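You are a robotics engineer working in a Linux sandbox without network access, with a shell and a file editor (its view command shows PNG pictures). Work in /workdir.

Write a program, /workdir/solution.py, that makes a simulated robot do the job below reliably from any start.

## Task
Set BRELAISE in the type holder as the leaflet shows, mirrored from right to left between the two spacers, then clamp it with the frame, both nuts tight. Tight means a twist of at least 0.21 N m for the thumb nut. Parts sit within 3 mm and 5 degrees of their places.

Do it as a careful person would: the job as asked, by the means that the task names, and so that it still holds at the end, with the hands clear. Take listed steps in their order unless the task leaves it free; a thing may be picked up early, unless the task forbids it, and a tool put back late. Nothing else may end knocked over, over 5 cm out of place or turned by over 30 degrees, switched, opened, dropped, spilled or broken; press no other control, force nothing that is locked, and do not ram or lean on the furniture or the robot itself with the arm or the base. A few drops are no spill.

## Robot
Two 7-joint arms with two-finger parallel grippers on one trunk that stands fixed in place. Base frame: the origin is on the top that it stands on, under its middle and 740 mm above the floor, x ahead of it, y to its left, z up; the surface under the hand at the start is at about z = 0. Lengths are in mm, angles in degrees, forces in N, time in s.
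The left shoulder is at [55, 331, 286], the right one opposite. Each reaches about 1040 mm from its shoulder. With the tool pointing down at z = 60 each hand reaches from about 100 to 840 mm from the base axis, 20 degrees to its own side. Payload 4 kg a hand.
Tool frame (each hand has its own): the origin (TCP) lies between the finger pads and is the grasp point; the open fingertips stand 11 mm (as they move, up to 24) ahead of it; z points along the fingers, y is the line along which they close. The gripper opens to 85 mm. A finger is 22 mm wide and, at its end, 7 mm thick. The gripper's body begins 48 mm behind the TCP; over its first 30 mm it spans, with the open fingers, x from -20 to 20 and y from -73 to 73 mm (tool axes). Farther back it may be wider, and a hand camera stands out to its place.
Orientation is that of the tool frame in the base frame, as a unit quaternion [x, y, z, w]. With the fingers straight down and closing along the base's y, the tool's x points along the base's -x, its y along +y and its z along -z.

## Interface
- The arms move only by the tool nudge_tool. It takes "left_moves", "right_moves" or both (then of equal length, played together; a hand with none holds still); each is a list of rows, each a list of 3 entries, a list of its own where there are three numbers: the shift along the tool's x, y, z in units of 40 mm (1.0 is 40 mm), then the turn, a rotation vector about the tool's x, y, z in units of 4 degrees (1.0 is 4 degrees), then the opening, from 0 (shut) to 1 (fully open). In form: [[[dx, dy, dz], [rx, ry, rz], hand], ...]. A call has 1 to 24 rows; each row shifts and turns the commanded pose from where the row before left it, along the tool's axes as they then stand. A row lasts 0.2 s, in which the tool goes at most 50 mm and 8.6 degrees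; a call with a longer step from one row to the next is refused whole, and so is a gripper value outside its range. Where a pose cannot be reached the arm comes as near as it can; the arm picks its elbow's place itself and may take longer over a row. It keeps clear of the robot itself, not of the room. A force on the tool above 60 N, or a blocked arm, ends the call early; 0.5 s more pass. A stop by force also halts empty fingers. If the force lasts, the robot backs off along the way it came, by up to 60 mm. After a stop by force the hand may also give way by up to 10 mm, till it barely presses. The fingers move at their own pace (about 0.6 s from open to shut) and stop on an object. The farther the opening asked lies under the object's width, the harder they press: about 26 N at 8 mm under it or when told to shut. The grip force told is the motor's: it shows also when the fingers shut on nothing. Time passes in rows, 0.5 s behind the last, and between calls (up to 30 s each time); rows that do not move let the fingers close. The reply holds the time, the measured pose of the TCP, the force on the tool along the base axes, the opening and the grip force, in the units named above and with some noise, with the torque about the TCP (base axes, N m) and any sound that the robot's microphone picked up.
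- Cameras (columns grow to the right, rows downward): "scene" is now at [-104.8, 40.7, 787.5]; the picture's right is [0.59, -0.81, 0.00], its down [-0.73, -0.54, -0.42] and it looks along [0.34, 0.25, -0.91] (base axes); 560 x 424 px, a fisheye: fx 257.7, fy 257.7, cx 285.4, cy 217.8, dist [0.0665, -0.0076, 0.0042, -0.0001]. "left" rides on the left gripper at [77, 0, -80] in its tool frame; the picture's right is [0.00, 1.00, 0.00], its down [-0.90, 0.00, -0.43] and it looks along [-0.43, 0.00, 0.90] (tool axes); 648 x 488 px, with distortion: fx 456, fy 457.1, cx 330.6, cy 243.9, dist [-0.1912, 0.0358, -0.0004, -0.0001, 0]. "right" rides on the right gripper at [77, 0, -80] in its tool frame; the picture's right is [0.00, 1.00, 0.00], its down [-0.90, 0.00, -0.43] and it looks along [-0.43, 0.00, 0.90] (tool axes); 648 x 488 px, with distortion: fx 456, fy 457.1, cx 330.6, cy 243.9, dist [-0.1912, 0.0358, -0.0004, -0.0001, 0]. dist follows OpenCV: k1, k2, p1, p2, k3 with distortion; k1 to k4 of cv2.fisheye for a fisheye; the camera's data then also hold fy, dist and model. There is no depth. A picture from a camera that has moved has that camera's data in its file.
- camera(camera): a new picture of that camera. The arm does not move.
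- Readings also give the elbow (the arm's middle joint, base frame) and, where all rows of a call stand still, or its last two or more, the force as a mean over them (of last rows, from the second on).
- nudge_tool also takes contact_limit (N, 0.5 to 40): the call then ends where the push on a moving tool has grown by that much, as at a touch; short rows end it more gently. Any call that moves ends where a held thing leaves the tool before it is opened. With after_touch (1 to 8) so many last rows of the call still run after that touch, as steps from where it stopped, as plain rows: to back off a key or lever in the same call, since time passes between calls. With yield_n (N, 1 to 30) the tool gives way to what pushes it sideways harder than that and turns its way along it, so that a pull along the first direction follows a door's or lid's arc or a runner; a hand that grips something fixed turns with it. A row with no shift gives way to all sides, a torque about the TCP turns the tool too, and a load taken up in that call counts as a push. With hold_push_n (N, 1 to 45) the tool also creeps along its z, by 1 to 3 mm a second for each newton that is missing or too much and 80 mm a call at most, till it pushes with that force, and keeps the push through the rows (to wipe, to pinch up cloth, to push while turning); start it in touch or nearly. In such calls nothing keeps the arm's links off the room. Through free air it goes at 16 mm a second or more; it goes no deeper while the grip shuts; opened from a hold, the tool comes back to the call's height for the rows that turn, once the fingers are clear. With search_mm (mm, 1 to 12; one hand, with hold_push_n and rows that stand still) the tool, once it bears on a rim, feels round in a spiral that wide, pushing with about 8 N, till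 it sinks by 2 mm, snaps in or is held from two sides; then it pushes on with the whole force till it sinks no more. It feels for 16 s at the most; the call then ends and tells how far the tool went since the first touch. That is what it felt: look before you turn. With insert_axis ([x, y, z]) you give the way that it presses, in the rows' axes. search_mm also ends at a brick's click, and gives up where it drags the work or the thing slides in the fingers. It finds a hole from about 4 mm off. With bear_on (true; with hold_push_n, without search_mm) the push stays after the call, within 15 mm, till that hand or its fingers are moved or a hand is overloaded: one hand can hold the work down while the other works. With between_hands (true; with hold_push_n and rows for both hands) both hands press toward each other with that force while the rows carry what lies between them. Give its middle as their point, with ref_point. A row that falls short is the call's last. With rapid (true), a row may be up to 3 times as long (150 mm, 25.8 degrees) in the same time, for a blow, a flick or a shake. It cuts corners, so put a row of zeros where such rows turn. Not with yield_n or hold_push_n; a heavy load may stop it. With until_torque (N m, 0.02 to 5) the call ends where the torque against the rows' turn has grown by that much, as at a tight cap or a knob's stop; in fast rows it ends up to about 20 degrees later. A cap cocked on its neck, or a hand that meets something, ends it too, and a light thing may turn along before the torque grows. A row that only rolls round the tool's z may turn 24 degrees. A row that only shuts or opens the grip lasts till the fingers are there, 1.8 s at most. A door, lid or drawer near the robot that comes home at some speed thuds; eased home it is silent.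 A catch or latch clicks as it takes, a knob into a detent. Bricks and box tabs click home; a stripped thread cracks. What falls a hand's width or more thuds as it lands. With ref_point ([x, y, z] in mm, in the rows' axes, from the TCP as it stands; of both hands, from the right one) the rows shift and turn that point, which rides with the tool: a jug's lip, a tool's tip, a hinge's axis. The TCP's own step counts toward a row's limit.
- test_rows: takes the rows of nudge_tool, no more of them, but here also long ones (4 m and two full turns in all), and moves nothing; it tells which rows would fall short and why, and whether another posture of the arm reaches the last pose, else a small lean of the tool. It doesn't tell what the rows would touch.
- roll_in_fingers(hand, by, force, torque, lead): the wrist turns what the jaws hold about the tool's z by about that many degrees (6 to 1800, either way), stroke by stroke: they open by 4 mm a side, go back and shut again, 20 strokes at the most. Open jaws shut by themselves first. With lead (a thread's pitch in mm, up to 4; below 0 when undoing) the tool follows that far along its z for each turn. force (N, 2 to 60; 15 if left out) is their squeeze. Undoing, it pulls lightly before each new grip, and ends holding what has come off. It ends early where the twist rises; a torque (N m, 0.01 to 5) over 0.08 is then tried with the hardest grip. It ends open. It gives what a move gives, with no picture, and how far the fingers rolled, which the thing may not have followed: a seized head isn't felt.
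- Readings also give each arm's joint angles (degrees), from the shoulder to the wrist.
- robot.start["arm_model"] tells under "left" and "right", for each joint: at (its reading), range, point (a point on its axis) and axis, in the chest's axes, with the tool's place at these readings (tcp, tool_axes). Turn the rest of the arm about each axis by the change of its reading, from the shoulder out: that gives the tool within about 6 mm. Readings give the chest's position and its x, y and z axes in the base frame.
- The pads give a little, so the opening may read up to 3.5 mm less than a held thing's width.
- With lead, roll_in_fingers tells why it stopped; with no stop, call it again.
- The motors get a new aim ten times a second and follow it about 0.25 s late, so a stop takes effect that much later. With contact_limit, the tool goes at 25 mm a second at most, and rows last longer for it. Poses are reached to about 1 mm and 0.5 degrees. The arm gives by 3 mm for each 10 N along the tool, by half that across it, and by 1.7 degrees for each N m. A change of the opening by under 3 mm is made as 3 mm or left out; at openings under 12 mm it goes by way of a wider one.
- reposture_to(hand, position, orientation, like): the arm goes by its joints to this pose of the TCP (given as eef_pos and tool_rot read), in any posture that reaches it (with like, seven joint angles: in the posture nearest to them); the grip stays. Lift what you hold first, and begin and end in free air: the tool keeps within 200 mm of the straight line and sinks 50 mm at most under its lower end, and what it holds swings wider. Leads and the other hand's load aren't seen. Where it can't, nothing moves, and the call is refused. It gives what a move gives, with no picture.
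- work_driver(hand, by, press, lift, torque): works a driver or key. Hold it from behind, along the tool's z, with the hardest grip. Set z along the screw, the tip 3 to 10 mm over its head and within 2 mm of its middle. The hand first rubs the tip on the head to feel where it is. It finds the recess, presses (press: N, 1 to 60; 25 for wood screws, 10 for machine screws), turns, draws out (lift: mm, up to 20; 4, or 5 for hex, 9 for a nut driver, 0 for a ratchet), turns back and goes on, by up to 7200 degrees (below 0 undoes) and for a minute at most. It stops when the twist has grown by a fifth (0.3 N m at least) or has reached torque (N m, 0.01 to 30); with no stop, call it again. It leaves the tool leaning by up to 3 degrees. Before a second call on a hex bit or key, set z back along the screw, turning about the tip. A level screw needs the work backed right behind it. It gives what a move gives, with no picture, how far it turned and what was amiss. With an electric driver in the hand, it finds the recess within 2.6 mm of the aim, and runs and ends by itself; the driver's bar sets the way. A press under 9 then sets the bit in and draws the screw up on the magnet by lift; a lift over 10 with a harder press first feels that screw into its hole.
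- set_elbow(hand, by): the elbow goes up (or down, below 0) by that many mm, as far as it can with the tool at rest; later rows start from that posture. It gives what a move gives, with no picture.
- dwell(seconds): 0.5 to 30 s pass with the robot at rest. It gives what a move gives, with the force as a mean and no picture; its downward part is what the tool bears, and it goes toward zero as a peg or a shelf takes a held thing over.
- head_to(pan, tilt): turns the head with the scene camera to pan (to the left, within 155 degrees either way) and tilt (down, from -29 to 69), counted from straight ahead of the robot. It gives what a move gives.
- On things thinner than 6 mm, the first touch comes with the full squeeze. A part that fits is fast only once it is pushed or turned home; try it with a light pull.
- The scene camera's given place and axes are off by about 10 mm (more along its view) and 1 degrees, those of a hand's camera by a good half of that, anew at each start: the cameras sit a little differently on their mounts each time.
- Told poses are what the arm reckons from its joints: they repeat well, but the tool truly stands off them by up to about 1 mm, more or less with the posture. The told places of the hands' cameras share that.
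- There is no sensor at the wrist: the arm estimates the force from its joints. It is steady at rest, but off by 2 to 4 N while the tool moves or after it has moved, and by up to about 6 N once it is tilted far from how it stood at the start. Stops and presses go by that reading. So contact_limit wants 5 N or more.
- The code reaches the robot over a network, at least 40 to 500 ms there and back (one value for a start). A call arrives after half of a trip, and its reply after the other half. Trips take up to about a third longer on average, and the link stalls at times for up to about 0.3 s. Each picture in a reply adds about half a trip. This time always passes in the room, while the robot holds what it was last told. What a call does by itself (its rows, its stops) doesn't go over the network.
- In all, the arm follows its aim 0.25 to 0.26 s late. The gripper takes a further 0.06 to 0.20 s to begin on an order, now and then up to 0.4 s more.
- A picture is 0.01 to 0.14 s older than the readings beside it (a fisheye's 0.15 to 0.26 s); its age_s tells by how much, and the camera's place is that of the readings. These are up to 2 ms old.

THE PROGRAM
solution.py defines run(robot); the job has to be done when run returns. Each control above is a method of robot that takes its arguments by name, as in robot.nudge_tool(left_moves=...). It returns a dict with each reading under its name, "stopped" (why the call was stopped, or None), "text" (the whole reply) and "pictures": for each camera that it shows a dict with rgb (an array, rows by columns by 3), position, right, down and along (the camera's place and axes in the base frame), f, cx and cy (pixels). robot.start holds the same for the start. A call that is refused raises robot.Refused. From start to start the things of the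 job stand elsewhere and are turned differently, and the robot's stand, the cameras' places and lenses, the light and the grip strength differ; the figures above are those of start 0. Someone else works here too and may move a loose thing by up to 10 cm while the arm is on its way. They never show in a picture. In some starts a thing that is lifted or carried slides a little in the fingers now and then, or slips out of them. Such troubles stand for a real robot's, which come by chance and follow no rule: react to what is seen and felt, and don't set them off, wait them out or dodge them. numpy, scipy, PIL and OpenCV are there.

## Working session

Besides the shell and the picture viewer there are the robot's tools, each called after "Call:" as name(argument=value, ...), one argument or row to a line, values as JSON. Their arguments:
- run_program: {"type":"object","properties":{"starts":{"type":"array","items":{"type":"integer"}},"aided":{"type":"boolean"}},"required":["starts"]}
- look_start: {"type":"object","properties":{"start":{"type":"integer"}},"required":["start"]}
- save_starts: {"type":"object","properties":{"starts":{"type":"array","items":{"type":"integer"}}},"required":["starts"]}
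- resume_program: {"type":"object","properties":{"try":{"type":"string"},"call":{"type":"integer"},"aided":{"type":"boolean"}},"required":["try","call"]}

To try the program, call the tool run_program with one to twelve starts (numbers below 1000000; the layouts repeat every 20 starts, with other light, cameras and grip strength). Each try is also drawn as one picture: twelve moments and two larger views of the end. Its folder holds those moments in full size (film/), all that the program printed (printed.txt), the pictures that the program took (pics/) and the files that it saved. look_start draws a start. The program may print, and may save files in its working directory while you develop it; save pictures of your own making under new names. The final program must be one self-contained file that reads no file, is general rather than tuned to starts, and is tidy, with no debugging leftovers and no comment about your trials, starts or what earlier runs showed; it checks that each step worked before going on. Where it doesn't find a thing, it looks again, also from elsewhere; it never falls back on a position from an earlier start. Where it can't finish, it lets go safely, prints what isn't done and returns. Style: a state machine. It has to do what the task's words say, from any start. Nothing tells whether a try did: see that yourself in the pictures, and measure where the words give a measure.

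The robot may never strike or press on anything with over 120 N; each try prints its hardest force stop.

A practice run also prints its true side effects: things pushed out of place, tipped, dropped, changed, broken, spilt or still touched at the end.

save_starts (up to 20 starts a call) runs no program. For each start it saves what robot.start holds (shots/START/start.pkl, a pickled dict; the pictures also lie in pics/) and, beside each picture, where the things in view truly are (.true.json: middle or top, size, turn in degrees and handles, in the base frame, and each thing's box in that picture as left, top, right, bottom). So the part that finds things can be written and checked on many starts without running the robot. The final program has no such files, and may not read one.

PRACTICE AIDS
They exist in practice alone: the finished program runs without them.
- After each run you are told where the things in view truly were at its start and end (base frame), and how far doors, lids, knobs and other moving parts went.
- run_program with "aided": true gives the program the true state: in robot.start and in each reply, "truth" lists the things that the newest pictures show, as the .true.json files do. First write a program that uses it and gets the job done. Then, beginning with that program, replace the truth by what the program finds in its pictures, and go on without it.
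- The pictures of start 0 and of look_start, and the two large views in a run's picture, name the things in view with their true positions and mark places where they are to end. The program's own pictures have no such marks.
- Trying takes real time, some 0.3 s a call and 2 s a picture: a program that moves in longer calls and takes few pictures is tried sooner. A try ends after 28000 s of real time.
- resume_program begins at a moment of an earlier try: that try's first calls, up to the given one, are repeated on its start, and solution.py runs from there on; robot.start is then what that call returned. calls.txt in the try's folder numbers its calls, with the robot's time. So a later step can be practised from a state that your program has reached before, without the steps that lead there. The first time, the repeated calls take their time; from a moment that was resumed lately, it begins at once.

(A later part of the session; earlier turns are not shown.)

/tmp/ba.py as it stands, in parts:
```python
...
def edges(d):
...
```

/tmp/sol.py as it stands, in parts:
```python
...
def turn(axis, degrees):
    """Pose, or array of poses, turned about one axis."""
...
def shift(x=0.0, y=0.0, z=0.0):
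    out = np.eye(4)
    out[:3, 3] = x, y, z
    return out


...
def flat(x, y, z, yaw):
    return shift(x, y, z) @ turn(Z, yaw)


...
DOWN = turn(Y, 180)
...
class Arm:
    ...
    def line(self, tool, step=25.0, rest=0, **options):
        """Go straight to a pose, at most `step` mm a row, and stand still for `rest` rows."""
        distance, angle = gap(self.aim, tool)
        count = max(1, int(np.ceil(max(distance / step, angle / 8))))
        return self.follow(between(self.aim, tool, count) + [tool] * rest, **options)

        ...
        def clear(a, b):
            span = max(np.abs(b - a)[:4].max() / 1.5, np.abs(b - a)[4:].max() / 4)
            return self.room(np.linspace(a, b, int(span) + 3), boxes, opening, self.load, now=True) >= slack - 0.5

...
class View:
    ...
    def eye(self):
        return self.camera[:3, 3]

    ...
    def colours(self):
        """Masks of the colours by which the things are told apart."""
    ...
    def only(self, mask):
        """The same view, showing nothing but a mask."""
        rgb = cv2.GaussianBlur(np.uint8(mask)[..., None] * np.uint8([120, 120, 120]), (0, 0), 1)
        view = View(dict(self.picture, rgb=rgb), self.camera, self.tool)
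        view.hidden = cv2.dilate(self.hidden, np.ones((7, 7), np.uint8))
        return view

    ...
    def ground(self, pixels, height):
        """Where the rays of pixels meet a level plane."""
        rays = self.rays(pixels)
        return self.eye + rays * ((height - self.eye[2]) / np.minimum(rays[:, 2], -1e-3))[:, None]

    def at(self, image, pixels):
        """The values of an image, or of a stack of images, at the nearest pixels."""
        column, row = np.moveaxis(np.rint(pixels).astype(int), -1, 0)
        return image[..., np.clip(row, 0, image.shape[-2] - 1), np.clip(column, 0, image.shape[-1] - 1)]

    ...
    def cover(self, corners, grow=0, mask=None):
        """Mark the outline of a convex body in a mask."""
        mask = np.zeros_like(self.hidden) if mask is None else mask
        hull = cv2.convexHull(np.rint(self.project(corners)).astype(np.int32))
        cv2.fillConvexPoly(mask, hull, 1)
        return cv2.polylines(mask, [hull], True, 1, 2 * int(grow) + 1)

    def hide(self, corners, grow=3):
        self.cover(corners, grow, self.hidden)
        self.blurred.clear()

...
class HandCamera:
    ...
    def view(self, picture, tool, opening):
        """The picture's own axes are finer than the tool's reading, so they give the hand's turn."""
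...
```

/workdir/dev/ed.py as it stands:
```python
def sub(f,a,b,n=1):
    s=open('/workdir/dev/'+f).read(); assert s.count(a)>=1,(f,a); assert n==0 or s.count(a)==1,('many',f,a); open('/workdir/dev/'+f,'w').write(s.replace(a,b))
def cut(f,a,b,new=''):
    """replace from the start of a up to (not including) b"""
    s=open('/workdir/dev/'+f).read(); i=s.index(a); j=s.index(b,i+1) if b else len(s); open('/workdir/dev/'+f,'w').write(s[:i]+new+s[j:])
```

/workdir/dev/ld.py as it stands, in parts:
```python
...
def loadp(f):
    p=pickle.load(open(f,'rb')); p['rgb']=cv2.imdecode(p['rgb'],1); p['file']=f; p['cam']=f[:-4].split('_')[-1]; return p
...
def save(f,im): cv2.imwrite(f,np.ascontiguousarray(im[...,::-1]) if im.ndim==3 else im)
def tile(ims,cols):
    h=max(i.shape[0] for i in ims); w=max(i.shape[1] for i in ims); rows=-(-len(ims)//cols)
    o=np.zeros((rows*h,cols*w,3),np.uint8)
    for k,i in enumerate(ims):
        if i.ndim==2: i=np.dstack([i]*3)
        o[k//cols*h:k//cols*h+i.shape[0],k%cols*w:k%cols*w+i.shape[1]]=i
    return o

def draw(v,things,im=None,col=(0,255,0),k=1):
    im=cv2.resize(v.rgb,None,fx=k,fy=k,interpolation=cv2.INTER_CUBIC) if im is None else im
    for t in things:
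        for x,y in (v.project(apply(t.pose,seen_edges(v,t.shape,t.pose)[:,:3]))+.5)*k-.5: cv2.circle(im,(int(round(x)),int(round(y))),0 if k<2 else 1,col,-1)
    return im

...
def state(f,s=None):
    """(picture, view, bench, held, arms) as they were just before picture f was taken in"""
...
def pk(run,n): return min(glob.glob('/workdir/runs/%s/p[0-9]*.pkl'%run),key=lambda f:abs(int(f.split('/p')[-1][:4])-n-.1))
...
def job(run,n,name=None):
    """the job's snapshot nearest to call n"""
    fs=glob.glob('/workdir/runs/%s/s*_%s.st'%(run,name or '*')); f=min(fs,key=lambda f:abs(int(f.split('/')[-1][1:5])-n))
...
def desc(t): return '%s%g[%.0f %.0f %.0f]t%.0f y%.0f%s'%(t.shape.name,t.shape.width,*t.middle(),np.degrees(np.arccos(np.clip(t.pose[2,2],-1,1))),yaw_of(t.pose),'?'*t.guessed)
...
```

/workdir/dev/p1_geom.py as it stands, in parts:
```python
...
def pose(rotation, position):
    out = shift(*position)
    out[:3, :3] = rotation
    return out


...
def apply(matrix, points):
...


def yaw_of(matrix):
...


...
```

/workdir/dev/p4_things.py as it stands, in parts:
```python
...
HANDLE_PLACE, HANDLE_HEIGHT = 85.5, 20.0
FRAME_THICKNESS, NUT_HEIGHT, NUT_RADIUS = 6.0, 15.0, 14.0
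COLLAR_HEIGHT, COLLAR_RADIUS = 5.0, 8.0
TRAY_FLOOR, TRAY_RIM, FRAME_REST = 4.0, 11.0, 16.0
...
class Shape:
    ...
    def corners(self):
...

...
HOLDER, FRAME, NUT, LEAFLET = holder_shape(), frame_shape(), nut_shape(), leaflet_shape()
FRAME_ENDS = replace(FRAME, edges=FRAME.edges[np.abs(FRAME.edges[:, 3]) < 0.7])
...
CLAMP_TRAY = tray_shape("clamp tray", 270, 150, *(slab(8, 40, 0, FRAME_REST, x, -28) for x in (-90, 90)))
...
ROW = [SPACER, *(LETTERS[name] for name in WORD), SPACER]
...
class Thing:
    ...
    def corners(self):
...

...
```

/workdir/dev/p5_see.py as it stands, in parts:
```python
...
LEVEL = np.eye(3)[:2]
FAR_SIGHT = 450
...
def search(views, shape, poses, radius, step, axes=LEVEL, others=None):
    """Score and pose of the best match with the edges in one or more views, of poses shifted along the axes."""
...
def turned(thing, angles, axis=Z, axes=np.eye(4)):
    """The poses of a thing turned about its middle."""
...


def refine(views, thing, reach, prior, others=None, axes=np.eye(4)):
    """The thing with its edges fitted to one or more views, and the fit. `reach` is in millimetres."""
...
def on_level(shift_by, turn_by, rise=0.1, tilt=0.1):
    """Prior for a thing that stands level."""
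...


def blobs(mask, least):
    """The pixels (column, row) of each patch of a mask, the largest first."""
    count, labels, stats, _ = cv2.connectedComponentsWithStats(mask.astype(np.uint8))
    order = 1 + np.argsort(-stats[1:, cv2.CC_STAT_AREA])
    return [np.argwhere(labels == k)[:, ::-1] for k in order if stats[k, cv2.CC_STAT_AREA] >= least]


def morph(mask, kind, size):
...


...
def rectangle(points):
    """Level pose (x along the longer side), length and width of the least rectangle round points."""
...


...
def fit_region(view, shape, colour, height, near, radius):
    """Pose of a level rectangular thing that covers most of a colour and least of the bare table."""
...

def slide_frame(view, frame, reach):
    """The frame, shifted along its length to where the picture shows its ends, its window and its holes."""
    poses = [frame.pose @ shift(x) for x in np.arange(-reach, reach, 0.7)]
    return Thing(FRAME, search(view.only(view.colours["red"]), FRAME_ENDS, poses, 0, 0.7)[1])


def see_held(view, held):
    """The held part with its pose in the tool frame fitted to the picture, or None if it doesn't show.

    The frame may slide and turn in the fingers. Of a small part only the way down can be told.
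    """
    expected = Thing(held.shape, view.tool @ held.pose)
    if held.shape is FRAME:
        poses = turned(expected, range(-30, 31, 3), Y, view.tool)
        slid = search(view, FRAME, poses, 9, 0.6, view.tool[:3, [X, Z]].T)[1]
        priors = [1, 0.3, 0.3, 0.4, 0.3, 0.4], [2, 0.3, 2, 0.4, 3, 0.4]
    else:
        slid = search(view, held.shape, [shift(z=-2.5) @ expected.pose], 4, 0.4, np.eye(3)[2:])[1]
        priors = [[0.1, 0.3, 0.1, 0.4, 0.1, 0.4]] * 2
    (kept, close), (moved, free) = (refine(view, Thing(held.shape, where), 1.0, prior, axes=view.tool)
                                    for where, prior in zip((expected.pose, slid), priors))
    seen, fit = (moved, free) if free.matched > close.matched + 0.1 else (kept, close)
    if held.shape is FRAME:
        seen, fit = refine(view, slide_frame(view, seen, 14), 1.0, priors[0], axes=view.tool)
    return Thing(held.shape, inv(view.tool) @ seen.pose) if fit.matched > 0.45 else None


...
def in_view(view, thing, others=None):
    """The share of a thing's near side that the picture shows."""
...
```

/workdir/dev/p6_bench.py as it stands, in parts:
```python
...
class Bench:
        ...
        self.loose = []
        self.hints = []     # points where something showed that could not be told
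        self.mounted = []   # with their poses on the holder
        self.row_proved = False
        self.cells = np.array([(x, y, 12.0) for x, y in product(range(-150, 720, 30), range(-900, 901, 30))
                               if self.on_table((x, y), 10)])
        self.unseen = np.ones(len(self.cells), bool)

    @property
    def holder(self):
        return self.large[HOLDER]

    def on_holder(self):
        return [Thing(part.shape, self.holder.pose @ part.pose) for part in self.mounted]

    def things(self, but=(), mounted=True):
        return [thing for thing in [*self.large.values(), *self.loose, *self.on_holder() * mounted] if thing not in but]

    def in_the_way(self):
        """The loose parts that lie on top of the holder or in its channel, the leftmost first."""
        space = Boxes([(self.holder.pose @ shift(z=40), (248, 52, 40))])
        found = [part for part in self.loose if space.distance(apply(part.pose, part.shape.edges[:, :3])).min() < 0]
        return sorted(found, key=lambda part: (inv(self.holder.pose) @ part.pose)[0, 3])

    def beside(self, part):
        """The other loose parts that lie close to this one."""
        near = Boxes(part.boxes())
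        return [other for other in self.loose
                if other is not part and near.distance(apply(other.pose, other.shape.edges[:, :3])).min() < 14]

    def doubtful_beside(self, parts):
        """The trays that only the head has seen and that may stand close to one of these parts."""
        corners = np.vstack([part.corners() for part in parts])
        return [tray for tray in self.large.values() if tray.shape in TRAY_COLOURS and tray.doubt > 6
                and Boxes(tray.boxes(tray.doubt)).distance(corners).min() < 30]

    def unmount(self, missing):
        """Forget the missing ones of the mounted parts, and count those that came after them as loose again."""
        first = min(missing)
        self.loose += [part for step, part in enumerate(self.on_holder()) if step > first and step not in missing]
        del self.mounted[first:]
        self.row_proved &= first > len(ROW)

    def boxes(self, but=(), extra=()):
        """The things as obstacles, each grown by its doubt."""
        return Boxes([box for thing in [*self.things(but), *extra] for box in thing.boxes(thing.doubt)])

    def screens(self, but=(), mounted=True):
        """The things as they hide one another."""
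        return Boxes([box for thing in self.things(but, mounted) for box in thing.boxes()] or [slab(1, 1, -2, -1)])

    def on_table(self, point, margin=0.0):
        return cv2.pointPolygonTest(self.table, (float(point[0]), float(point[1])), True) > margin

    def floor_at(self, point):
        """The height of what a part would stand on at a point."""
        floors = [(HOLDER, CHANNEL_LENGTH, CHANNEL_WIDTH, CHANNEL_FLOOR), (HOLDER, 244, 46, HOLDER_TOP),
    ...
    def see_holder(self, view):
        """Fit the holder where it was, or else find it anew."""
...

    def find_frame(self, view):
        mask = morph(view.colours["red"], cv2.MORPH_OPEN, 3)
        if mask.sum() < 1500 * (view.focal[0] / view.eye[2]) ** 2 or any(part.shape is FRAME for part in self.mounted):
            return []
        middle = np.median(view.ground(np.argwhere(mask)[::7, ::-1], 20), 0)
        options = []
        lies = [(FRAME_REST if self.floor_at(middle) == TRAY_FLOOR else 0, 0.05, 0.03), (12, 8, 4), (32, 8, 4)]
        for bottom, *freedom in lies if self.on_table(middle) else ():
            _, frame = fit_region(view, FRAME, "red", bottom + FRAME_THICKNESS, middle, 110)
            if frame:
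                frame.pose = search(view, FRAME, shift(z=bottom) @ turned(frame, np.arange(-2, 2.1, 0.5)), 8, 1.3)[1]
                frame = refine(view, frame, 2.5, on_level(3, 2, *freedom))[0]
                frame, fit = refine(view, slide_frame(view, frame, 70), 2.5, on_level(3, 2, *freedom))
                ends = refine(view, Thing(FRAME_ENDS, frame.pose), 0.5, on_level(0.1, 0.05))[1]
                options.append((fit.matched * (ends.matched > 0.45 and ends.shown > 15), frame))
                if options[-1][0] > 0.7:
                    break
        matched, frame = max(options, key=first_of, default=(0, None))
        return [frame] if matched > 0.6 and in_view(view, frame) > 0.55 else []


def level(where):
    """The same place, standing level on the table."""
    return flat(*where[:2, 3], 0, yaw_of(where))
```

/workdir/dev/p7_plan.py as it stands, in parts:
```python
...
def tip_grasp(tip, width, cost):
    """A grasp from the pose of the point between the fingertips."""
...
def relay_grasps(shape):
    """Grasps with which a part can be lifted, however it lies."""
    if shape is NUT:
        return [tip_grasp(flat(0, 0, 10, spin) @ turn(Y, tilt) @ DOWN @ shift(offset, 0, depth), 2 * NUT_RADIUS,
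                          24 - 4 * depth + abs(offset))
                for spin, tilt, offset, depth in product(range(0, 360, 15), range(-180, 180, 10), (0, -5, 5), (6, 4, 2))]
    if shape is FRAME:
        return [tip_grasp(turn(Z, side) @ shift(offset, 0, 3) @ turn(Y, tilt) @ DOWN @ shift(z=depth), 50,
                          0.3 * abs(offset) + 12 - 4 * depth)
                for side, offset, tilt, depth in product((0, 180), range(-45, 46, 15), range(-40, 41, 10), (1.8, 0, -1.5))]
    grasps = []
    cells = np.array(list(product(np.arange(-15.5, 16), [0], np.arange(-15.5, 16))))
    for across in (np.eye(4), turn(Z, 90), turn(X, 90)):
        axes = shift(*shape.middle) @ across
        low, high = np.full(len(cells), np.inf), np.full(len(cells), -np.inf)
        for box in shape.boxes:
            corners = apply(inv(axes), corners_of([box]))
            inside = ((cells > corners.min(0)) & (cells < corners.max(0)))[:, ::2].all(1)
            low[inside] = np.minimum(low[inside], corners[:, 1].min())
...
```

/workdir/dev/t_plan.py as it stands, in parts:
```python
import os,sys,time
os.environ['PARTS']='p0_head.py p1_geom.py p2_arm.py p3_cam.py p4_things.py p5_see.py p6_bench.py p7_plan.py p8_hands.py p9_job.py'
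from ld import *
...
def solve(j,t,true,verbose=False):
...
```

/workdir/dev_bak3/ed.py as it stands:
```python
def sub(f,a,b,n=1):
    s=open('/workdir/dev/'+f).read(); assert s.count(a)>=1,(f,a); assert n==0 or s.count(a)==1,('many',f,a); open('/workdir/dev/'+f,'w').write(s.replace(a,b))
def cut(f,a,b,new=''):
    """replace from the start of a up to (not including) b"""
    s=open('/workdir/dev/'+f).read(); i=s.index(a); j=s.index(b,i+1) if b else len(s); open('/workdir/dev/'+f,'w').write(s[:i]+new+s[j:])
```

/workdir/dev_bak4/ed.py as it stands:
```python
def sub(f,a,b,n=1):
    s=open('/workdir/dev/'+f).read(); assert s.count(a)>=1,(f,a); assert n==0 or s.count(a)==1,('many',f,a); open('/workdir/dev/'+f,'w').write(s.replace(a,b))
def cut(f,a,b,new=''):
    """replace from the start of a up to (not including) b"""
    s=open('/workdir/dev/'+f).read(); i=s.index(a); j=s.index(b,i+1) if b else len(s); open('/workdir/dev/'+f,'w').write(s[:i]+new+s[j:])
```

```bash
cd /workdir/dev; python - <<'E'
from ed import *
sub('p7_plan.py','''        return [tip_grasp(turn(Z, side) @ shift(offset, 0, 3) @ turn(Y, tilt) @ DOWN @ shift(z=depth), 50,
                          0.3 * abs(offset) + 12 - 4 * depth)
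                for side, offset, tilt, depth in product((0, 180), range(-45, 46, 15), range(-40, 41, 10), (1.8, 0, -1.5))]
''','''        holds = [(0, 50, 0), (25 - FRAME_BAR / 2, FRAME_BAR, 25), (FRAME_BAR / 2 - 25, FRAME_BAR, 25)]
        return [tip_grasp(turn(Z, side) @ shift(x, y, 3) @ turn(Y, tilt) @ DOWN @ shift(z=depth), width,
                          extra + 0.01 * x ** 2 + 12 - 4 * depth)
                for (y, width, extra), side, x, tilt, depth
                in product(holds, (0, 180), range(-60, 61, 15), range(-40, 41, 10), (1.8, 0, -1.2))]
''')
sub('p4_things.py','FRAME_THICKNESS, NUT_HEIGHT, NUT_RADIUS = 6.0, 15.0, 14.0','FRAME_THICKNESS, FRAME_BAR = 6.0, 11.85\nNUT_HEIGHT, NUT_RADIUS = 15.0, 14.0')
E
cat > t_frame.py <<'E'
from t_plan import *
def fix(j,run,n):
    p=loadp(pk(run,n)); b=j.bench; b.row_proved=True
    for q in p['truth']:
        if q['name']=='type clamp tray': b.large[CLAMP_TRAY].pose=flat(*q['centre'][:2],0,q['yaw']); b.large[CLAMP_TRAY].doubt=1
    j.planner.failed=[]
    return [q for q in p['truth'] if 'frame' in q['name']]
if __name__=='__main__':
  for run,n in (('021_start41',415),('021_start41',439),('021_start42',429),('021_start42',450),('021_start47',485),('021_start47',533),('021_start53',264)):
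    j=job(run,n,'choose'); T=fix(j,run,n-1)
    fr=[t for t in j.bench.loose if t.shape is FRAME]
    print(run,n,[(q['centre'],q['yaw'],q['tilt']) for q in T],[desc(t) for t in j.bench.loose],[(t.shape.name[:5],t.doubt) for t in j.bench.large.values()])
    if fr: print('    ',solve(j,fr[0],FRAME))
E
python t_frame.py
```

```text
021_start41 415 [([260.0, -338.0, 21.0], -2.0, 18)] ['frame0[255 -342 11]t15 y178', 'nut0[313 -397 11]t0 y-12?', 'nut0[313 -477 11]t0 y3?', 'T20[229 107 15]t0 y-89', 'P18[289 62 15]t0 y-89'] [('leafl', 12.0), ('holde', 0.0), ('cloth', 1.0), ('type ', 1.0), ('clamp', 1)]
     (True, ['r w12 a44 o13 t18>10 lean0 z0.0 ->0 c169 2s', 'M t16 c44 1s'])
021_start41 439 [([260.0, -338.0, 21.0], -2.0, 18)] ['frame0[255 -342 11]t15 y178', 'nut0[313 -398 11]t0 y-12?', 'nut0[313 -477 11]t0 y6?', 'T20[229 107 15]t0 y-89', 'P18[289 62 15]t0 y-89'] [('leafl', 12.0), ('holde', 0.0), ('cloth', 1.0), ('type ', 1.0), ('clamp', 1)]
     (True, ['r w12 a44 o13 t18>10 lean0 z0.0 ->0 c169 2s', 'M t16 c44 1s'])
021_start42 429 [([236.0, -217.0, 30.0], 86.0, 3)] ['frame0[234 -215 27]t2 y86', 'P18[239 62 15]t0 y-89', 'nut0[263 -477 11]t0 y3?', 'T20[178 106 15]t0 y-89'] [('leafl', 12.0), ('holde', 0.0), ('cloth', 1.0), ('type ', 1.0), ('clamp', 1)]
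     (True, ['l w12 a30 o13 t2>0 lean0 z0.0 ->0 c161 1s', 'M t0 c24 1s'])
021_start42 450 [([236.0, -217.0, 30.0], 86.0, 3)] ['frame0[235 -217 28]t3 y86', 'P18[239 62 15]t0 y-89', 'nut0[263 -477 11]t0 y3?', 'T20[178 106 15]t0 y-89'] [('leafl', 12.0), ('holde', 0.0), ('cloth', 1.0), ('type ', 1.0), ('clamp', 1)]
     (True, ['l w12 a30 o13 t3>0 lean0 z0.0 ->0 c162 1s', 'M t0 c24 1s'])
021_start47 485 [([199.0, -103.0, 17.0], -92.0, 35)] ['frame0[201 -104 10]t34 y88', 'spacer14[280 -280 14]t105 y90?', 'nut0[237 -281 13]t93 y-91?', 'P18[278 123 15]t0 y-89', 'T20[216 169 15]t0 y-88', 'nut0[302 -346 12]t0 y0?', 'nut0[312 -426 11]t0 y0?'] [('leafl', 12.0), ('holde', 0.0), ('cloth', 1.0), ('type ', 1.0), ('clamp', 1)]
     (True, ['r w12 a51 o6 t34>0 lean0 z0.0 ->0 c388 2s', 'M t0 c30 1s'])
021_start47 533 [([199.0, -103.0, 17.0], -92.0, 35)] ['P18[278 125 15]t0 y-90', 'frame0[200 -104 15]t24 y88', 'nut0[302 -348 12]t0 y0?', 'T20[216 169 15]t0 y-88', 'nut0[312 -426 11]t0 y0?'] [('leafl', 12.0), ('holde', 0.0), ('cloth', 1.0), ('type ', 1.0), ('clamp', 1.0)]
     (True, ['l w12 a37 o13 t24>0 lean0 z0.0 ->0 c156 2s', 'M t0 c24 1s'])
021_start53 264 [([192.0, -267.0, 19.0], -90.0, 0)] ['frame0[192 -267 19]t0 y90', 'nut0[263 -277 12]t0 y-0?', 'nut0[263 -197 11]t0 y0?', 'P18[233 268 15]t0 y-90', 'T20[172 315 15]t0 y-90'] [('leafl', 12.0), ('holde', 0.0), ('cloth', 1.0), ('type ', 1.0), ('clamp', 1)]
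     (True, ['M t0 c38 1s'])
```

```bash
cd /workdir/dev; python - <<'E'
from ed import *
cut('p6_bench.py','''    def find_frame(self, view):''','''def level(where)''','''    def find_frame(self, view):
        """The frame, if the view shows it: a guess, unless it is where it was or lies flat on its posts or the table."""
        mask = morph(view.colours["red"], cv2.MORPH_OPEN, 3)
        if mask.sum() < 1500 * (view.focal[0] / view.eye[2]) ** 2 or any(part.shape is FRAME for part in self.mounted):
            return []
        middle = np.median(view.ground(np.argwhere(mask)[::7, ::-1], 20), 0)
        known = [thing for thing in self.loose if thing.shape is FRAME]
        others = self.screens(known)
        for frame in known:
            frame, matched = fit_frame([view], frame, on_level(1.5, 0.7, 0.05, 0.03), others, 6)
            if matched > 0.55 and not frame.guessed and in_view(view, frame) > 0.4:
                return [frame]
        bottom = FRAME_REST if self.floor_at(middle) == TRAY_FLOOR else 0
        rough = fit_region(view, FRAME, "red", bottom + FRAME_THICKNESS, middle, 110)[1]
        if not rough or not self.on_table(middle):
            return []
        rough.pose = search(view, FRAME, shift(z=bottom) @ turned(rough, np.arange(-2, 2.1, 0.5)), 8, 1.3)[1]
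        frame, matched = fit_frame([view], rough, on_level(3, 2, 0.05, 0.03), others, 70)
        if matched < 0.75:
            sight = (view.eye - rough.middle()) / (view.eye[2] - bottom)
            frame, matched = leaning_frame([view], Thing(FRAME, shift(*(22 - bottom) * sight) @ rough.pose, guessed=True),
                                           2 * sight, others)
        return [frame] if matched > 0.5 and in_view(view, frame) > 0.55 else []


''')
sub('p5_see.py','''    return Thing(FRAME, search(view.only(view.colours["red"]), FRAME_ENDS, poses, 0, 0.7)[1])
''','''    return replace(frame, pose=search([view.only(view.colours["red"]) for view in views], FRAME_ENDS, poses, 0, 0.7)[1])


def fit_frame(views, frame, prior, others, reach):
    """The frame fitted to the views, and the share of its edges that match; none, unless its ends do."""
    frame = refine(views, frame, 2.5, prior, others, level(frame.pose))[0]
    frame, fit = refine(views, slide_frame(views, frame, reach), 2, prior, others, level(frame.pose))
    ends = refine(views, Thing(FRAME_ENDS, frame.pose), 0.5, on_level(0.1, 0.05), others)[1]
    return frame, fit.matched * (ends.matched > 0.45 and ends.shown > 15)


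def leaning_frame(views, frame, upward, others):
    """The same for a frame that may lean in any way, and lie higher or lower along a line."""
    middle = shift(*frame.middle()) @ turn(Z, yaw_of(frame.pose))
    poses = [middle @ turn(Z, yaw) @ turn(Y, pitch) @ turn(X, roll) @ shift(*-FRAME.middle)
             for yaw, pitch, roll in product((-2, 0, 2), range(-12, 13, 4), range(-40, 41, 10))]
    where = search(views, FRAME, poses, 12, 3, np.array([*LEVEL, upward]), others)[1]
    return fit_frame(views, replace(frame, pose=where), [3, 3, 5, 8, 3, 2], others, 40)
''')
sub('p5_see.py','def slide_frame(view, frame, reach):','def slide_frame(views, frame, reach):')
sub('p5_see.py','slide_frame(view, seen, 14)','slide_frame([view], seen, 14)')
sub('p6_bench.py','''def level(where):
    """The same place, standing level on the table."""
    return flat(*where[:2, 3], 0, yaw_of(where))


''','')
sub('p5_see.py','''def blobs(mask, least):''','''def level(where):
    """The same place, standing level on the table."""
    return flat(*where[:2, 3], 0, yaw_of(where))


def blobs(mask, least):''')
E
tail -8 p6_bench.py; cat p1_geom.py | sed -n 1,113p | grep -A6 "def yaw_of"
cat > t_frame2.py <<'E'
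from t_plan import *
from multiprocessing import Pool
def err(fr,q):
    d=(fr.middle()-q['centre']); return '%s d[%.0f %.0f %.0f] t%.0f/%d y%.0f'%('?'*fr.guessed,*d,np.degrees(np.arccos(fr.pose[2,2])),q['tilt'],(yaw_of(fr.pose)-q['yaw']+90)%180-90)
def prep(f):
    p,v,b,h,A=state(f)
    if LEAFLET in b.large: v.hide(apply(b.large[LEAFLET].pose, LEAFLET.edges[:, :3]), 8)
    b.see_holder(v); b.loose=[t for t in b.loose if t.shape is not FRAME and not t.guessed]
    for q in p['truth']:
        if q['name']=='type clamp tray': b.large[CLAMP_TRAY].pose=flat(*q['centre'][:2],0,q['yaw'])
    return p,v,b,h
def one(f):
    p,v,b,h=prep(f); T=[q for q in p['truth'] if 'frame' in q['name']]
    if h or not T or len(b.mounted)>10: return None
    t0=time.time(); r=b.find_frame(v); q=T[0]
    share=in_view(v,Thing(FRAME,flat(*q['centre'][:2],q['centre'][2]-3,q['yaw'])))
    return f[8:26],q['centre'],'%.2f'%share,r and err(r[0],q),'%.1fs'%(time.time()-t0)
if __name__=='__main__':
    cv2.setNumThreads(1); fs=[]
    for r,a,z in (('41',330,420),('42',378,436),('47',466,500)):
        fs+=[f for f in sorted(glob.glob('../runs/021_start%s/p0*.pkl'%r)) if a<=int(f.split('/p')[-1][:4])<=z]
    for x in Pool(2).map(one,fs):
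        if x and float(x[2])>.45: print(*x)
E
python t_frame2.py
```

```text
        frame, matched = fit_frame([view], rough, on_level(3, 2, 0.05, 0.03), others, 70)
        if matched < 0.75:
            sight = (view.eye - rough.middle()) / (view.eye[2] - bottom)
            frame, matched = leaning_frame([view], Thing(FRAME, shift(*(22 - bottom) * sight) @ rough.pose, guessed=True),
                                           2 * sight, others)
        return [frame] if matched > 0.5 and in_view(view, frame) > 0.55 else []


def yaw_of(matrix):
    return np.degrees(np.arctan2(matrix[1, 0], matrix[0, 0]))


def wrap(degrees, period=360):
    return (degrees + period / 2) % period - period / 2

021_start41/p0332_ [240.0, -464.0, 19.0] 0.90  d[-1 -0 -0] t0/0 y0 0.4s
021_start41/p0334_ [240.0, -464.0, 19.0] 1.00  d[-1 -0 -0] t0/0 y0 0.4s
021_start41/p0345_ [260.0, -338.0, 22.0] 0.82 ? d[-1 -2 -6] t15/18 y0 1.8s
021_start41/p0349_ [260.0, -338.0, 22.0] 0.92 [] 1.5s
021_start41/p0352_ [260.0, -338.0, 22.0] 0.56 [] 1.6s
021_start41/p0354_ [260.0, -338.0, 22.0] 1.00 [] 0.0s
021_start41/p0356_ [260.0, -338.0, 22.0] 0.61 ? d[-2 -3 -3] t18/18 y0 1.5s
021_start41/p0358_ [260.0, -338.0, 22.0] 0.89 ? d[-6 -2 -11] t15/18 y0 1.6s
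021_start41/p0360_ [260.0, -338.0, 22.0] 0.69 [] 1.6s
021_start41/p0362_ [260.0, -338.0, 22.0] 1.00 ? d[-0 -1 -1] t18/18 y-0 1.6s
021_start41/p0364_ [260.0, -338.0, 22.0] 0.70 [] 1.6s
021_start41/p0366_ [260.0, -338.0, 22.0] 0.98 ? d[-0 -1 -2] t18/18 y-0 1.6s
021_start41/p0368_ [260.0, -338.0, 22.0] 0.70 [] 1.6s
021_start41/p0370_ [260.0, -338.0, 22.0] 0.96 ? d[-1 0 -2] t13/18 y-0 1.6s
021_start41/p0372_ [260.0, -338.0, 22.0] 0.73 [] 1.4s
021_start41/p0374_ [260.0, -338.0, 22.0] 0.98 ? d[-0 -1 -1] t18/18 y-0 1.5s
021_start41/p0376_ [260.0, -338.0, 22.0] 0.69 [] 1.4s
021_start41/p0378_ [260.0, -338.0, 22.0] 0.97 ? d[-0 -1 -1] t19/18 y-0 1.5s
021_start41/p0380_ [260.0, -338.0, 22.0] 0.70 [] 1.7s
021_start41/p0382_ [260.0, -338.0, 22.0] 0.95 ? d[-1 -0 -0] t15/18 y-0 1.5s
021_start41/p0384_ [260.0, -338.0, 22.0] 0.73 [] 1.7s
021_start41/p0386_ [260.0, -338.0, 22.0] 1.00 ? d[0 -1 -2] t18/18 y-0 1.6s
021_start41/p0388_ [260.0, -338.0, 22.0] 0.70 [] 1.6s
021_start41/p0390_ [260.0, -338.0, 22.0] 1.00 ? d[-1 0 -1] t17/18 y-0 1.8s
021_start41/p0393_ [260.0, -338.0, 22.0] 0.73 [] 1.6s
021_start41/p0395_ [260.0, -338.0, 22.0] 0.95 ? d[0 -1 -1] t18/18 y0 1.6s
021_start41/p0398_ [260.0, -338.0, 22.0] 0.94 ? d[-1 0 -2] t18/18 y0 1.6s
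021_start41/p0400_ [260.0, -338.0, 22.0] 0.68 [] 1.6s
021_start41/p0407_ [260.0, -338.0, 21.0] 0.72 [] 1.5s
021_start41/p0410_ [260.0, -338.0, 21.0] 0.95 ? d[-0 -1 -1] t18/18 y0 1.4s
021_start41/p0412_ [260.0, -338.0, 21.0] 0.63 ? d[-3 -2 -4] t17/18 y0 1.4s
021_start41/p0415_ [260.0, -338.0, 21.0] 0.63 ? d[-4 -3 -8] t16/18 y0 1.5s
021_start41/p0418_ [260.0, -338.0, 21.0] 0.63 ? d[-3 -2 -3] t17/18 y0 1.7s
021_start42/p0382_ [247.0, -282.0, 21.0] 1.00 ? d[-2 -1 -5] t21/25 y1 1.7s
021_start42/p0384_ [247.0, -282.0, 21.0] 1.00 [] 1.4s
021_start42/p0387_ [247.0, -282.0, 21.0] 1.00 [] 0.0s
021_start42/p0391_ [247.0, -282.0, 21.0] 0.47 [] 2.1s
021_start42/p0393_ [247.0, -282.0, 21.0] 0.94 ? d[-1 0 -2] t26/25 y1 1.5s
021_start42/p0397_ [247.0, -282.0, 21.0] 0.80 ? d[0 0 0] t22/25 y0 1.7s
021_start42/p0405_ [262.0, -290.0, 12.0] 0.86 ? d[-0 0 -1] t4/4 y0 2.4s
021_start42/p0409_ [262.0, -290.0, 12.0] 0.91 ? d[-0 -0 -1] t4/4 y0 1.5s
021_start42/p0420_ [236.0, -217.0, 30.0] 1.00 ? d[-0 0 -0] t2/3 y1 1.6s
021_start42/p0422_ [236.0, -217.0, 30.0] 0.94 ? d[-1 -0 -1] t2/3 y1 1.6s
021_start42/p0425_ [236.0, -217.0, 30.0] 1.00 ? d[-1 0 -1] t3/3 y1 1.5s
021_start42/p0429_ [236.0, -217.0, 30.0] 0.79 ? d[-1 0 -1] t3/3 y0 1.4s
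021_start42/p0432_ [236.0, -217.0, 30.0] 0.79 ? d[-1 0 -2] t3/3 y0 1.7s
021_start42/p0435_ [236.0, -217.0, 30.0] 0.79 ? d[-2 0 -2] t3/3 y0 1.6s
021_start47/p0468_ [199.0, -103.0, 17.0] 0.93 ? d[0 -2 -2] t35/35 y-0 1.6s
021_start47/p0470_ [199.0, -103.0, 17.0] 0.88 [] 1.3s
021_start47/p0473_ [199.0, -103.0, 17.0] 1.00 ? d[2 -2 -1] t36/35 y-0 1.6s
021_start47/p0476_ [199.0, -103.0, 17.0] 0.86 [] 1.5s
021_start47/p0478_ [199.0, -103.0, 17.0] 0.64 ? d[4 2 7] t32/35 y-0 1.5s
021_start47/p0482_ [199.0, -103.0, 17.0] 0.52 ? d[1 -1 -4] t35/35 y-0 1.9s
021_start47/p0485_ [199.0, -103.0, 17.0] 0.52 ? d[2 -1 -5] t35/35 y-0 1.7s
021_start47/p0488_ [199.0, -103.0, 17.0] 0.52 ? d[1 -1 -4] t35/35 y-0 1.7s
021_start47/p0491_ [199.0, -103.0, 17.0] 0.52 ? d[2 -1 -4] t35/35 y-0 1.5s
021_start47/p0493_ [199.0, -103.0, 17.0] 0.94 ? d[0 -2 -1] t36/35 y-0 1.5s
021_start47/p0495_ [199.0, -103.0, 17.0] 0.93 ? d[1 -1 0] t36/35 y-0 1.6s
021_start47/p0498_ [199.0, -103.0, 17.0] 1.00 ? d[1 -2 -1] t32/35 y-0 1.5s
```

```bash
cd /workdir/dev; python - <<'E'
from t_frame2 import *
import ld
ims=[]
lf=ld.leaning_frame; got=[]
def l2(views,frame,up,others):
    r=lf(views,frame,up,others); got.append((frame,r)); return r
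ld.leaning_frame=l2
for r,n in (('41',349),('41',354),('41',360),('42',384),('42',387),('47',470)):
    p,v,b,h=prep(pk('021_start'+r,n)); got.clear(); b.find_frame(v)
    im=v.rgb.copy(); im[v.hidden>0]//=2; im[v.colours['red']]=(im[v.colours['red']]*[.6,1,1]+[0,0,120]).clip(0,255)
    if got:
        im=draw(v,[got[0][0]],im,(255,255,0)); im=draw(v,[got[0][1][0]],im); print(r,n,got[0][1][1],err(got[0][1][0],[q for q in p['truth'] if 'frame' in q['name']][0]))
    ims.append(cv2.resize(im,None,fx=.7,fy=.7,interpolation=cv2.INTER_AREA))
save('/tmp/a.png',tile(ims,3))
E
```

```text
41 349 0.0 ? d[42 -12 -20] t42/18 y-1
41 360 0.0 ? d[-6 17 -2] t43/18 y-1
42 384 0.0 ? d[-12 -3 7] t24/25 y7
47 470 0.336322869955157 ? d[16 2 10] t40/35 y5
```

View /tmp/a.png

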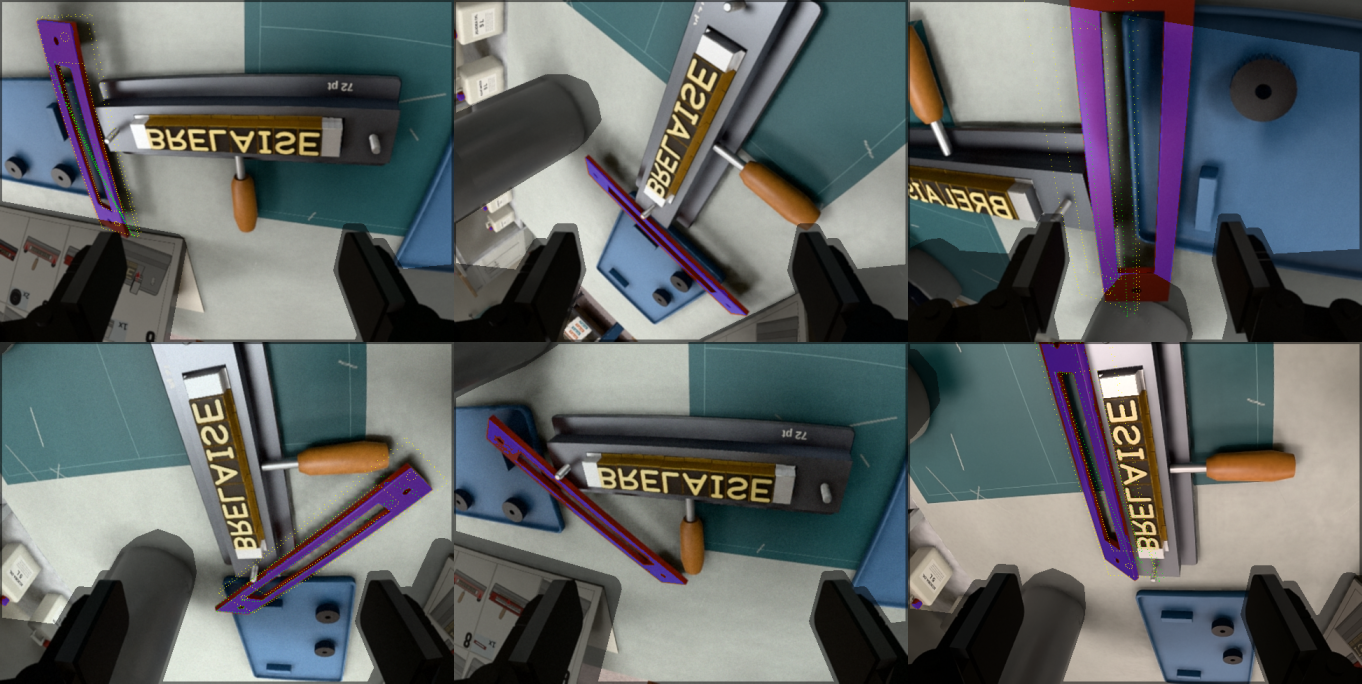

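```bash
cd /workdir/dev; python - <<'E'
from ed import *
cut('p6_bench.py','''    def find_frame(self, view):''','','''    @property
    def frames(self):
        return [thing for thing in self.loose if thing.shape is FRAME]

    def find_frame(self, view):
        """The frame, if the view shows it: a guess, unless it is where it was or lies flat on its posts or the table."""
        patches = blobs(morph(view.colours["red"], cv2.MORPH_OPEN, 3), 150 * (view.focal[0] / view.eye[2]) ** 2)
        patches = [patch for patch in patches if self.on_table(view.ground(patch, 20).mean(0))]
        if not patches or len(self.mounted) > len(ROW):
            return []
        red, others = np.vstack(patches)[::5], self.screens(self.frames)
        for frame in self.frames:
            if not frame.guessed and view.at(view.cover(frame.corners(), 4), red).mean() > 0.9:
                seen, matched = fit_frame([view], frame, on_level(1.5, 0.7, 0.05, 0.03), others, 6)
                return [seen if matched > 0.55 else frame]
        where, length, width = rectangle(view.ground(red, 22))
        if length < 110 or norm(where[:3, 3] - view.eye) > FAR_SIGHT:
            return []
        bottom = FRAME_REST if self.floor_at(where[:3, 3]) == TRAY_FLOOR else 0
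        rough = fit_region(view, FRAME, "red", bottom + FRAME_THICKNESS, where[:3, 3], 110)[1]
        if rough:
            rough.pose = search(view, FRAME, shift(z=bottom) @ turned(rough, np.arange(-2, 2.1, 0.5)), 8, 1.3)[1]
            frame, matched = fit_frame([view], rough, on_level(3, 2, 0.05, 0.03), others, 70)
            if matched > 0.72 and in_view(view, frame) > 0.55:
                return [frame]
        if width > 90:
            return []
        rough = slide_frame([view], Thing(FRAME, shift(z=19) @ where, guessed=True), max(126 - length / 2, 4))
        frame, matched = leaning_frame([view], rough, 2 * (view.eye - rough.middle()) / (view.eye[2] - 22), others)
        return [frame] if matched > 0.5 else self.frames[:1] if all(known.guessed for known in self.frames) and self.frames else [rough]

    def study_frame(self, views):
        """Measure from several views how the frame lies."""
        for frame in self.frames:
            if frame.guessed:
                self.loose.remove(frame)
                seen, matched = leaning_frame(views, frame, [0, 0, 1.3], self.screens())
                self.loose += [replace(seen, guessed=False)] * int(matched > 0.45)


''')
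E
cat > t_frame3.py <<'E'
from t_frame2 import *
def tri(a):
    r,ns=a; S=[prep(pk('021_start'+r,n)) for n in ns]; b=S[0][2]; q=[q for q in S[-1][0]['truth'] if 'frame' in q['name']][0]
    for p,v,_,h in S:
        f=b.find_frame(v)
        if f: b.loose=[t for t in b.loose if t.shape is not FRAME]+f
    if not b.frames: return a,'none'
    e0=err(b.frames[0],q); b.frames[0].guessed=True; t0=time.time()
    seen,m=leaning_frame([s[1] for s in S],b.frames[0],[0,0,1.3],b.screens(b.frames))
    return a,e0,'->',err(seen,q),round(m,2),'%.0fs'%(time.time()-t0)
if __name__=='__main__':
    cv2.setNumThreads(1)
    for x in Pool(2).map(tri,[('41',(349,352,354)),('41',(345,349,356)),('41',(356,358,362)),('41',(362,364,366)),('41',(412,410,407)),('42',(382,384,387)),('42',(384,387,391)),('42',(420,422,425)),('42',(405,409)),('47',(470,473,476)),('47',(476,478,482)),('47',(491,493,495))]): print(*x)
E
python t_frame2.py | awk '{$2="";$3="";$4="";print}' | cut -c8- | paste - - | column -t -s$'\t'; python t_frame3.py
```

```text
('41', (349, 352, 354)) ? d[-3 -4 -6] t17/18 y-0 -> ? d[1 -1 -1] t18/18 y-0 0.79 4s
('41', (345, 349, 356)) ? d[-3 -6 -10] t17/18 y1 -> ? d[-0 -1 -1] t18/18 y-0 0.84 4s
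('41', (356, 358, 362)) ? d[-0 -1 -1] t18/18 y-0 -> ? d[-1 -1 -1] t18/18 y-0 0.9 3s
('41', (362, 364, 366)) ? d[-0 -1 -2] t18/18 y-0 -> ? d[-0 -1 -1] t18/18 y-0 0.92 4s
('41', (412, 410, 407)) ? d[-0 -1 -1] t18/18 y0 -> ? d[-1 -1 -1] t18/18 y0 0.82 5s
('42', (382, 384, 387)) ? d[15 -21 -13] t40/25 y5 -> ? d[-22 -45 -23] t43/25 y8 0.0 4s
('42', (384, 387, 391)) ? d[15 -21 -13] t40/25 y5 -> ? d[10 -30 -25] t40/25 y5 0.0 3s
('42', (420, 422, 425)) ? d[-1 0 -1] t3/3 y1 -> ? d[-0 -0 -0] t3/3 y1 0.92 5s
('42', (405, 409)) ? d[-0 -0 -1] t4/4 y0 -> ? d[-0 0 -1] t4/4 y0 0.83 2s
('47', (470, 473, 476)) ? d[2 -2 -1] t36/35 y-0 -> ? d[0 -2 -1] t36/35 y-0 0.95 3s
('47', (476, 478, 482)) ? d[2 -1 -5] t34/35 y-0 -> ? d[-0 -2 -1] t36/35 y-0 0.98 3s
('47', (491, 493, 495)) ? d[1 -1 0] t36/35 y-0 -> ? d[1 -2 -1] t36/35 y-0 0.97 3sbash: column: command not found
```

```bash
cd /workdir/dev; python t_frame2.py | awk '{$2="";$3="";$4="";print}' | cut -c10- | paste - - - ; python - <<'E'
from t_frame2 import *
import ld
ims=[]
lf=ld.leaning_frame; got=[]
def l2(views,frame,up,others):
    r=lf(views,frame,up,others); got.append((frame,r)); return r
ld.leaning_frame=l2
for r,n in (('42',382),('42',384),('42',387)):
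    p,v,b,h=prep(pk('021_start'+r,n)); got.clear(); b.find_frame(v)
    im=v.rgb.copy(); im[v.hidden>0]//=2; im[v.colours['red']]=(im[v.colours['red']]*[.6,1,1]+[0,0,120]).clip(0,255)
    if got:
        im=draw(v,[got[0][0]],im,(255,255,0)); im=draw(v,[got[0][1][0]],im); q=[q for q in p['truth'] if 'frame' in q['name']][0]; print(r,n,got[0][1][1],err(got[0][0],q),err(got[0][1][0],q))
    ims.append(im)
save('/tmp/a.png',tile(ims[:2],2))
E
```

```text
41/p0332_    0.90 d[-1 -0 -0] t0/0 y0 0.9s	41/p0334_    1.00 d[-1 -0 -0] t0/0 y0 0.5s	41/p0345_    0.82 ? d[-1 -1 -2] t17/18 y-0 1.8s
41/p0349_    0.92 ? d[1 -1 0] t0/18 y1 1.4s	41/p0352_    0.56 ? d[-3 -4 -6] t17/18 y-0 1.4s	41/p0354_    1.00 ? d[3 -3 0] t0/18 y1 1.4s
41/p0356_    0.61 ? d[-3 -6 -10] t17/18 y1 1.4s	41/p0358_    0.89 ? d[-6 -2 -11] t15/18 y0 1.5s	41/p0360_    0.69 ? d[0 1 0] t0/18 y0 2.9s
41/p0362_    1.00 ? d[-0 -1 -1] t18/18 y-0 1.4s	41/p0364_    0.70 ? d[0 1 0] t0/18 y-0 1.5s	41/p0366_    0.98 ? d[-0 -1 -2] t18/18 y-0 1.5s
41/p0368_    0.70 ? d[0 1 0] t0/18 y0 1.4s	41/p0370_    0.96 ? d[-1 0 -2] t21/18 y-0 1.4s	41/p0372_    0.73 ? d[-1 1 0] t0/18 y0 1.8s
41/p0374_    0.98 ? d[-0 -1 -1] t18/18 y-0 1.4s	41/p0376_    0.69 ? d[2 1 0] t0/18 y0 1.5s	41/p0378_    0.97 ? d[-0 -1 -1] t19/18 y-0 2.5s
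41/p0380_    0.70 ? d[1 1 0] t0/18 y0 1.7s	41/p0382_    0.95 ? d[-1 -1 -0] t14/18 y-0 2.1s	41/p0384_    0.73 ? d[-1 1 0] t0/18 y-0 1.8s
41/p0386_    1.00 ? d[0 -1 -2] t18/18 y-0 2.5s	41/p0388_    0.70 ? d[1 1 0] t0/18 y0 1.7s	41/p0390_    1.00 ? d[-1 0 -1] t17/18 y-0 1.5s
41/p0393_    0.73 ? d[0 -0 0] t0/18 y-0 1.6s	41/p0395_    0.95 ? d[0 -1 -1] t18/18 y0 1.4s	41/p0398_    0.94 ? d[-1 0 -2] t18/18 y0 1.3s
41/p0400_    0.68 ? d[2 1 0] t0/18 y0 1.8s	41/p0407_    0.72 ? d[1 0 1] t0/18 y0 2.5s	41/p0410_    0.95 ? d[-0 -1 -1] t18/18 y0 1.6s
41/p0412_    0.63 ? d[-2 -2 -3] t17/18 y-0 1.6s	41/p0415_    0.63 ? d[-3 -2 -5] t17/18 y0 1.4s	41/p0418_    0.63 ? d[-2 -1 -2] t17/18 y-0 1.5s
42/p0382_    1.00 [] 0.0s	42/p0384_    1.00 ? d[-0 -1 -1] t24/25 y0 1.4s	42/p0387_    1.00 ? d[15 -21 -13] t40/25 y5 1.5s
42/p0391_    0.47 ? d[-34 -29 1] t0/25 y-1 1.4s	42/p0393_    0.94 ? d[-2 2 -5] t30/25 y1 1.6s	42/p0397_    0.80 ? d[0 0 0] t22/25 y0 2.2s
42/p0405_    0.86 ? d[-0 0 -1] t4/4 y0 1.4s	42/p0409_    0.91 ? d[-0 -0 -1] t4/4 y0 1.5s	42/p0420_    1.00 ? d[-0 0 -0] t2/3 y1 1.5s
42/p0422_    0.94 ? d[-1 0 -0] t3/3 y1 1.4s	42/p0425_    1.00 ? d[-1 0 -1] t3/3 y1 2.1s	42/p0429_    0.79 ? d[-4 7 -8] t0/3 y0 2.5s
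42/p0432_    0.79 ? d[-2 1 -3] t2/3 y0 1.3s	42/p0435_    0.79 ? d[-4 7 -8] t0/3 y0 1.3s	47/p0468_    0.93 ? d[2 -12 5] t0/35 y-0 1.7s
47/p0470_    0.88 ? d[3 -15 5] t0/35 y-0 1.2s	47/p0473_    1.00 ? d[2 -2 -1] t36/35 y-0 1.4s	47/p0476_    0.86 ? d[0 8 5] t0/35 y0 1.6s
47/p0478_    0.64 ? d[2 -2 -3] t35/35 y-0 1.4s	47/p0482_    0.52 ? d[2 -1 -5] t34/35 y-0 1.3s	47/p0485_    0.52 ? d[2 -1 -5] t35/35 y-0 1.3s
47/p0488_    0.52 ? d[2 -1 -4] t35/35 y-0 1.3s	47/p0491_    0.52 ? d[2 -1 -4] t35/35 y-0 1.5s	47/p0493_    0.94 ? d[3 -0 5] t0/35 y-0 1.7s
47/p0495_    0.93 ? d[1 -1 0] t36/35 y-0 1.4s	47/p0498_    1.00 ? d[1 -2 -1] t32/35 y-0 1.4s	
42 384 0.8176470588235294 ? d[-5 -5 1] t0/25 y4 ? d[-0 -1 -1] t24/25 y0
42 387 0.7773851590106007 ? d[-2 -3 1] t0/25 y5 ? d[15 -21 -13] t40/25 y5
```

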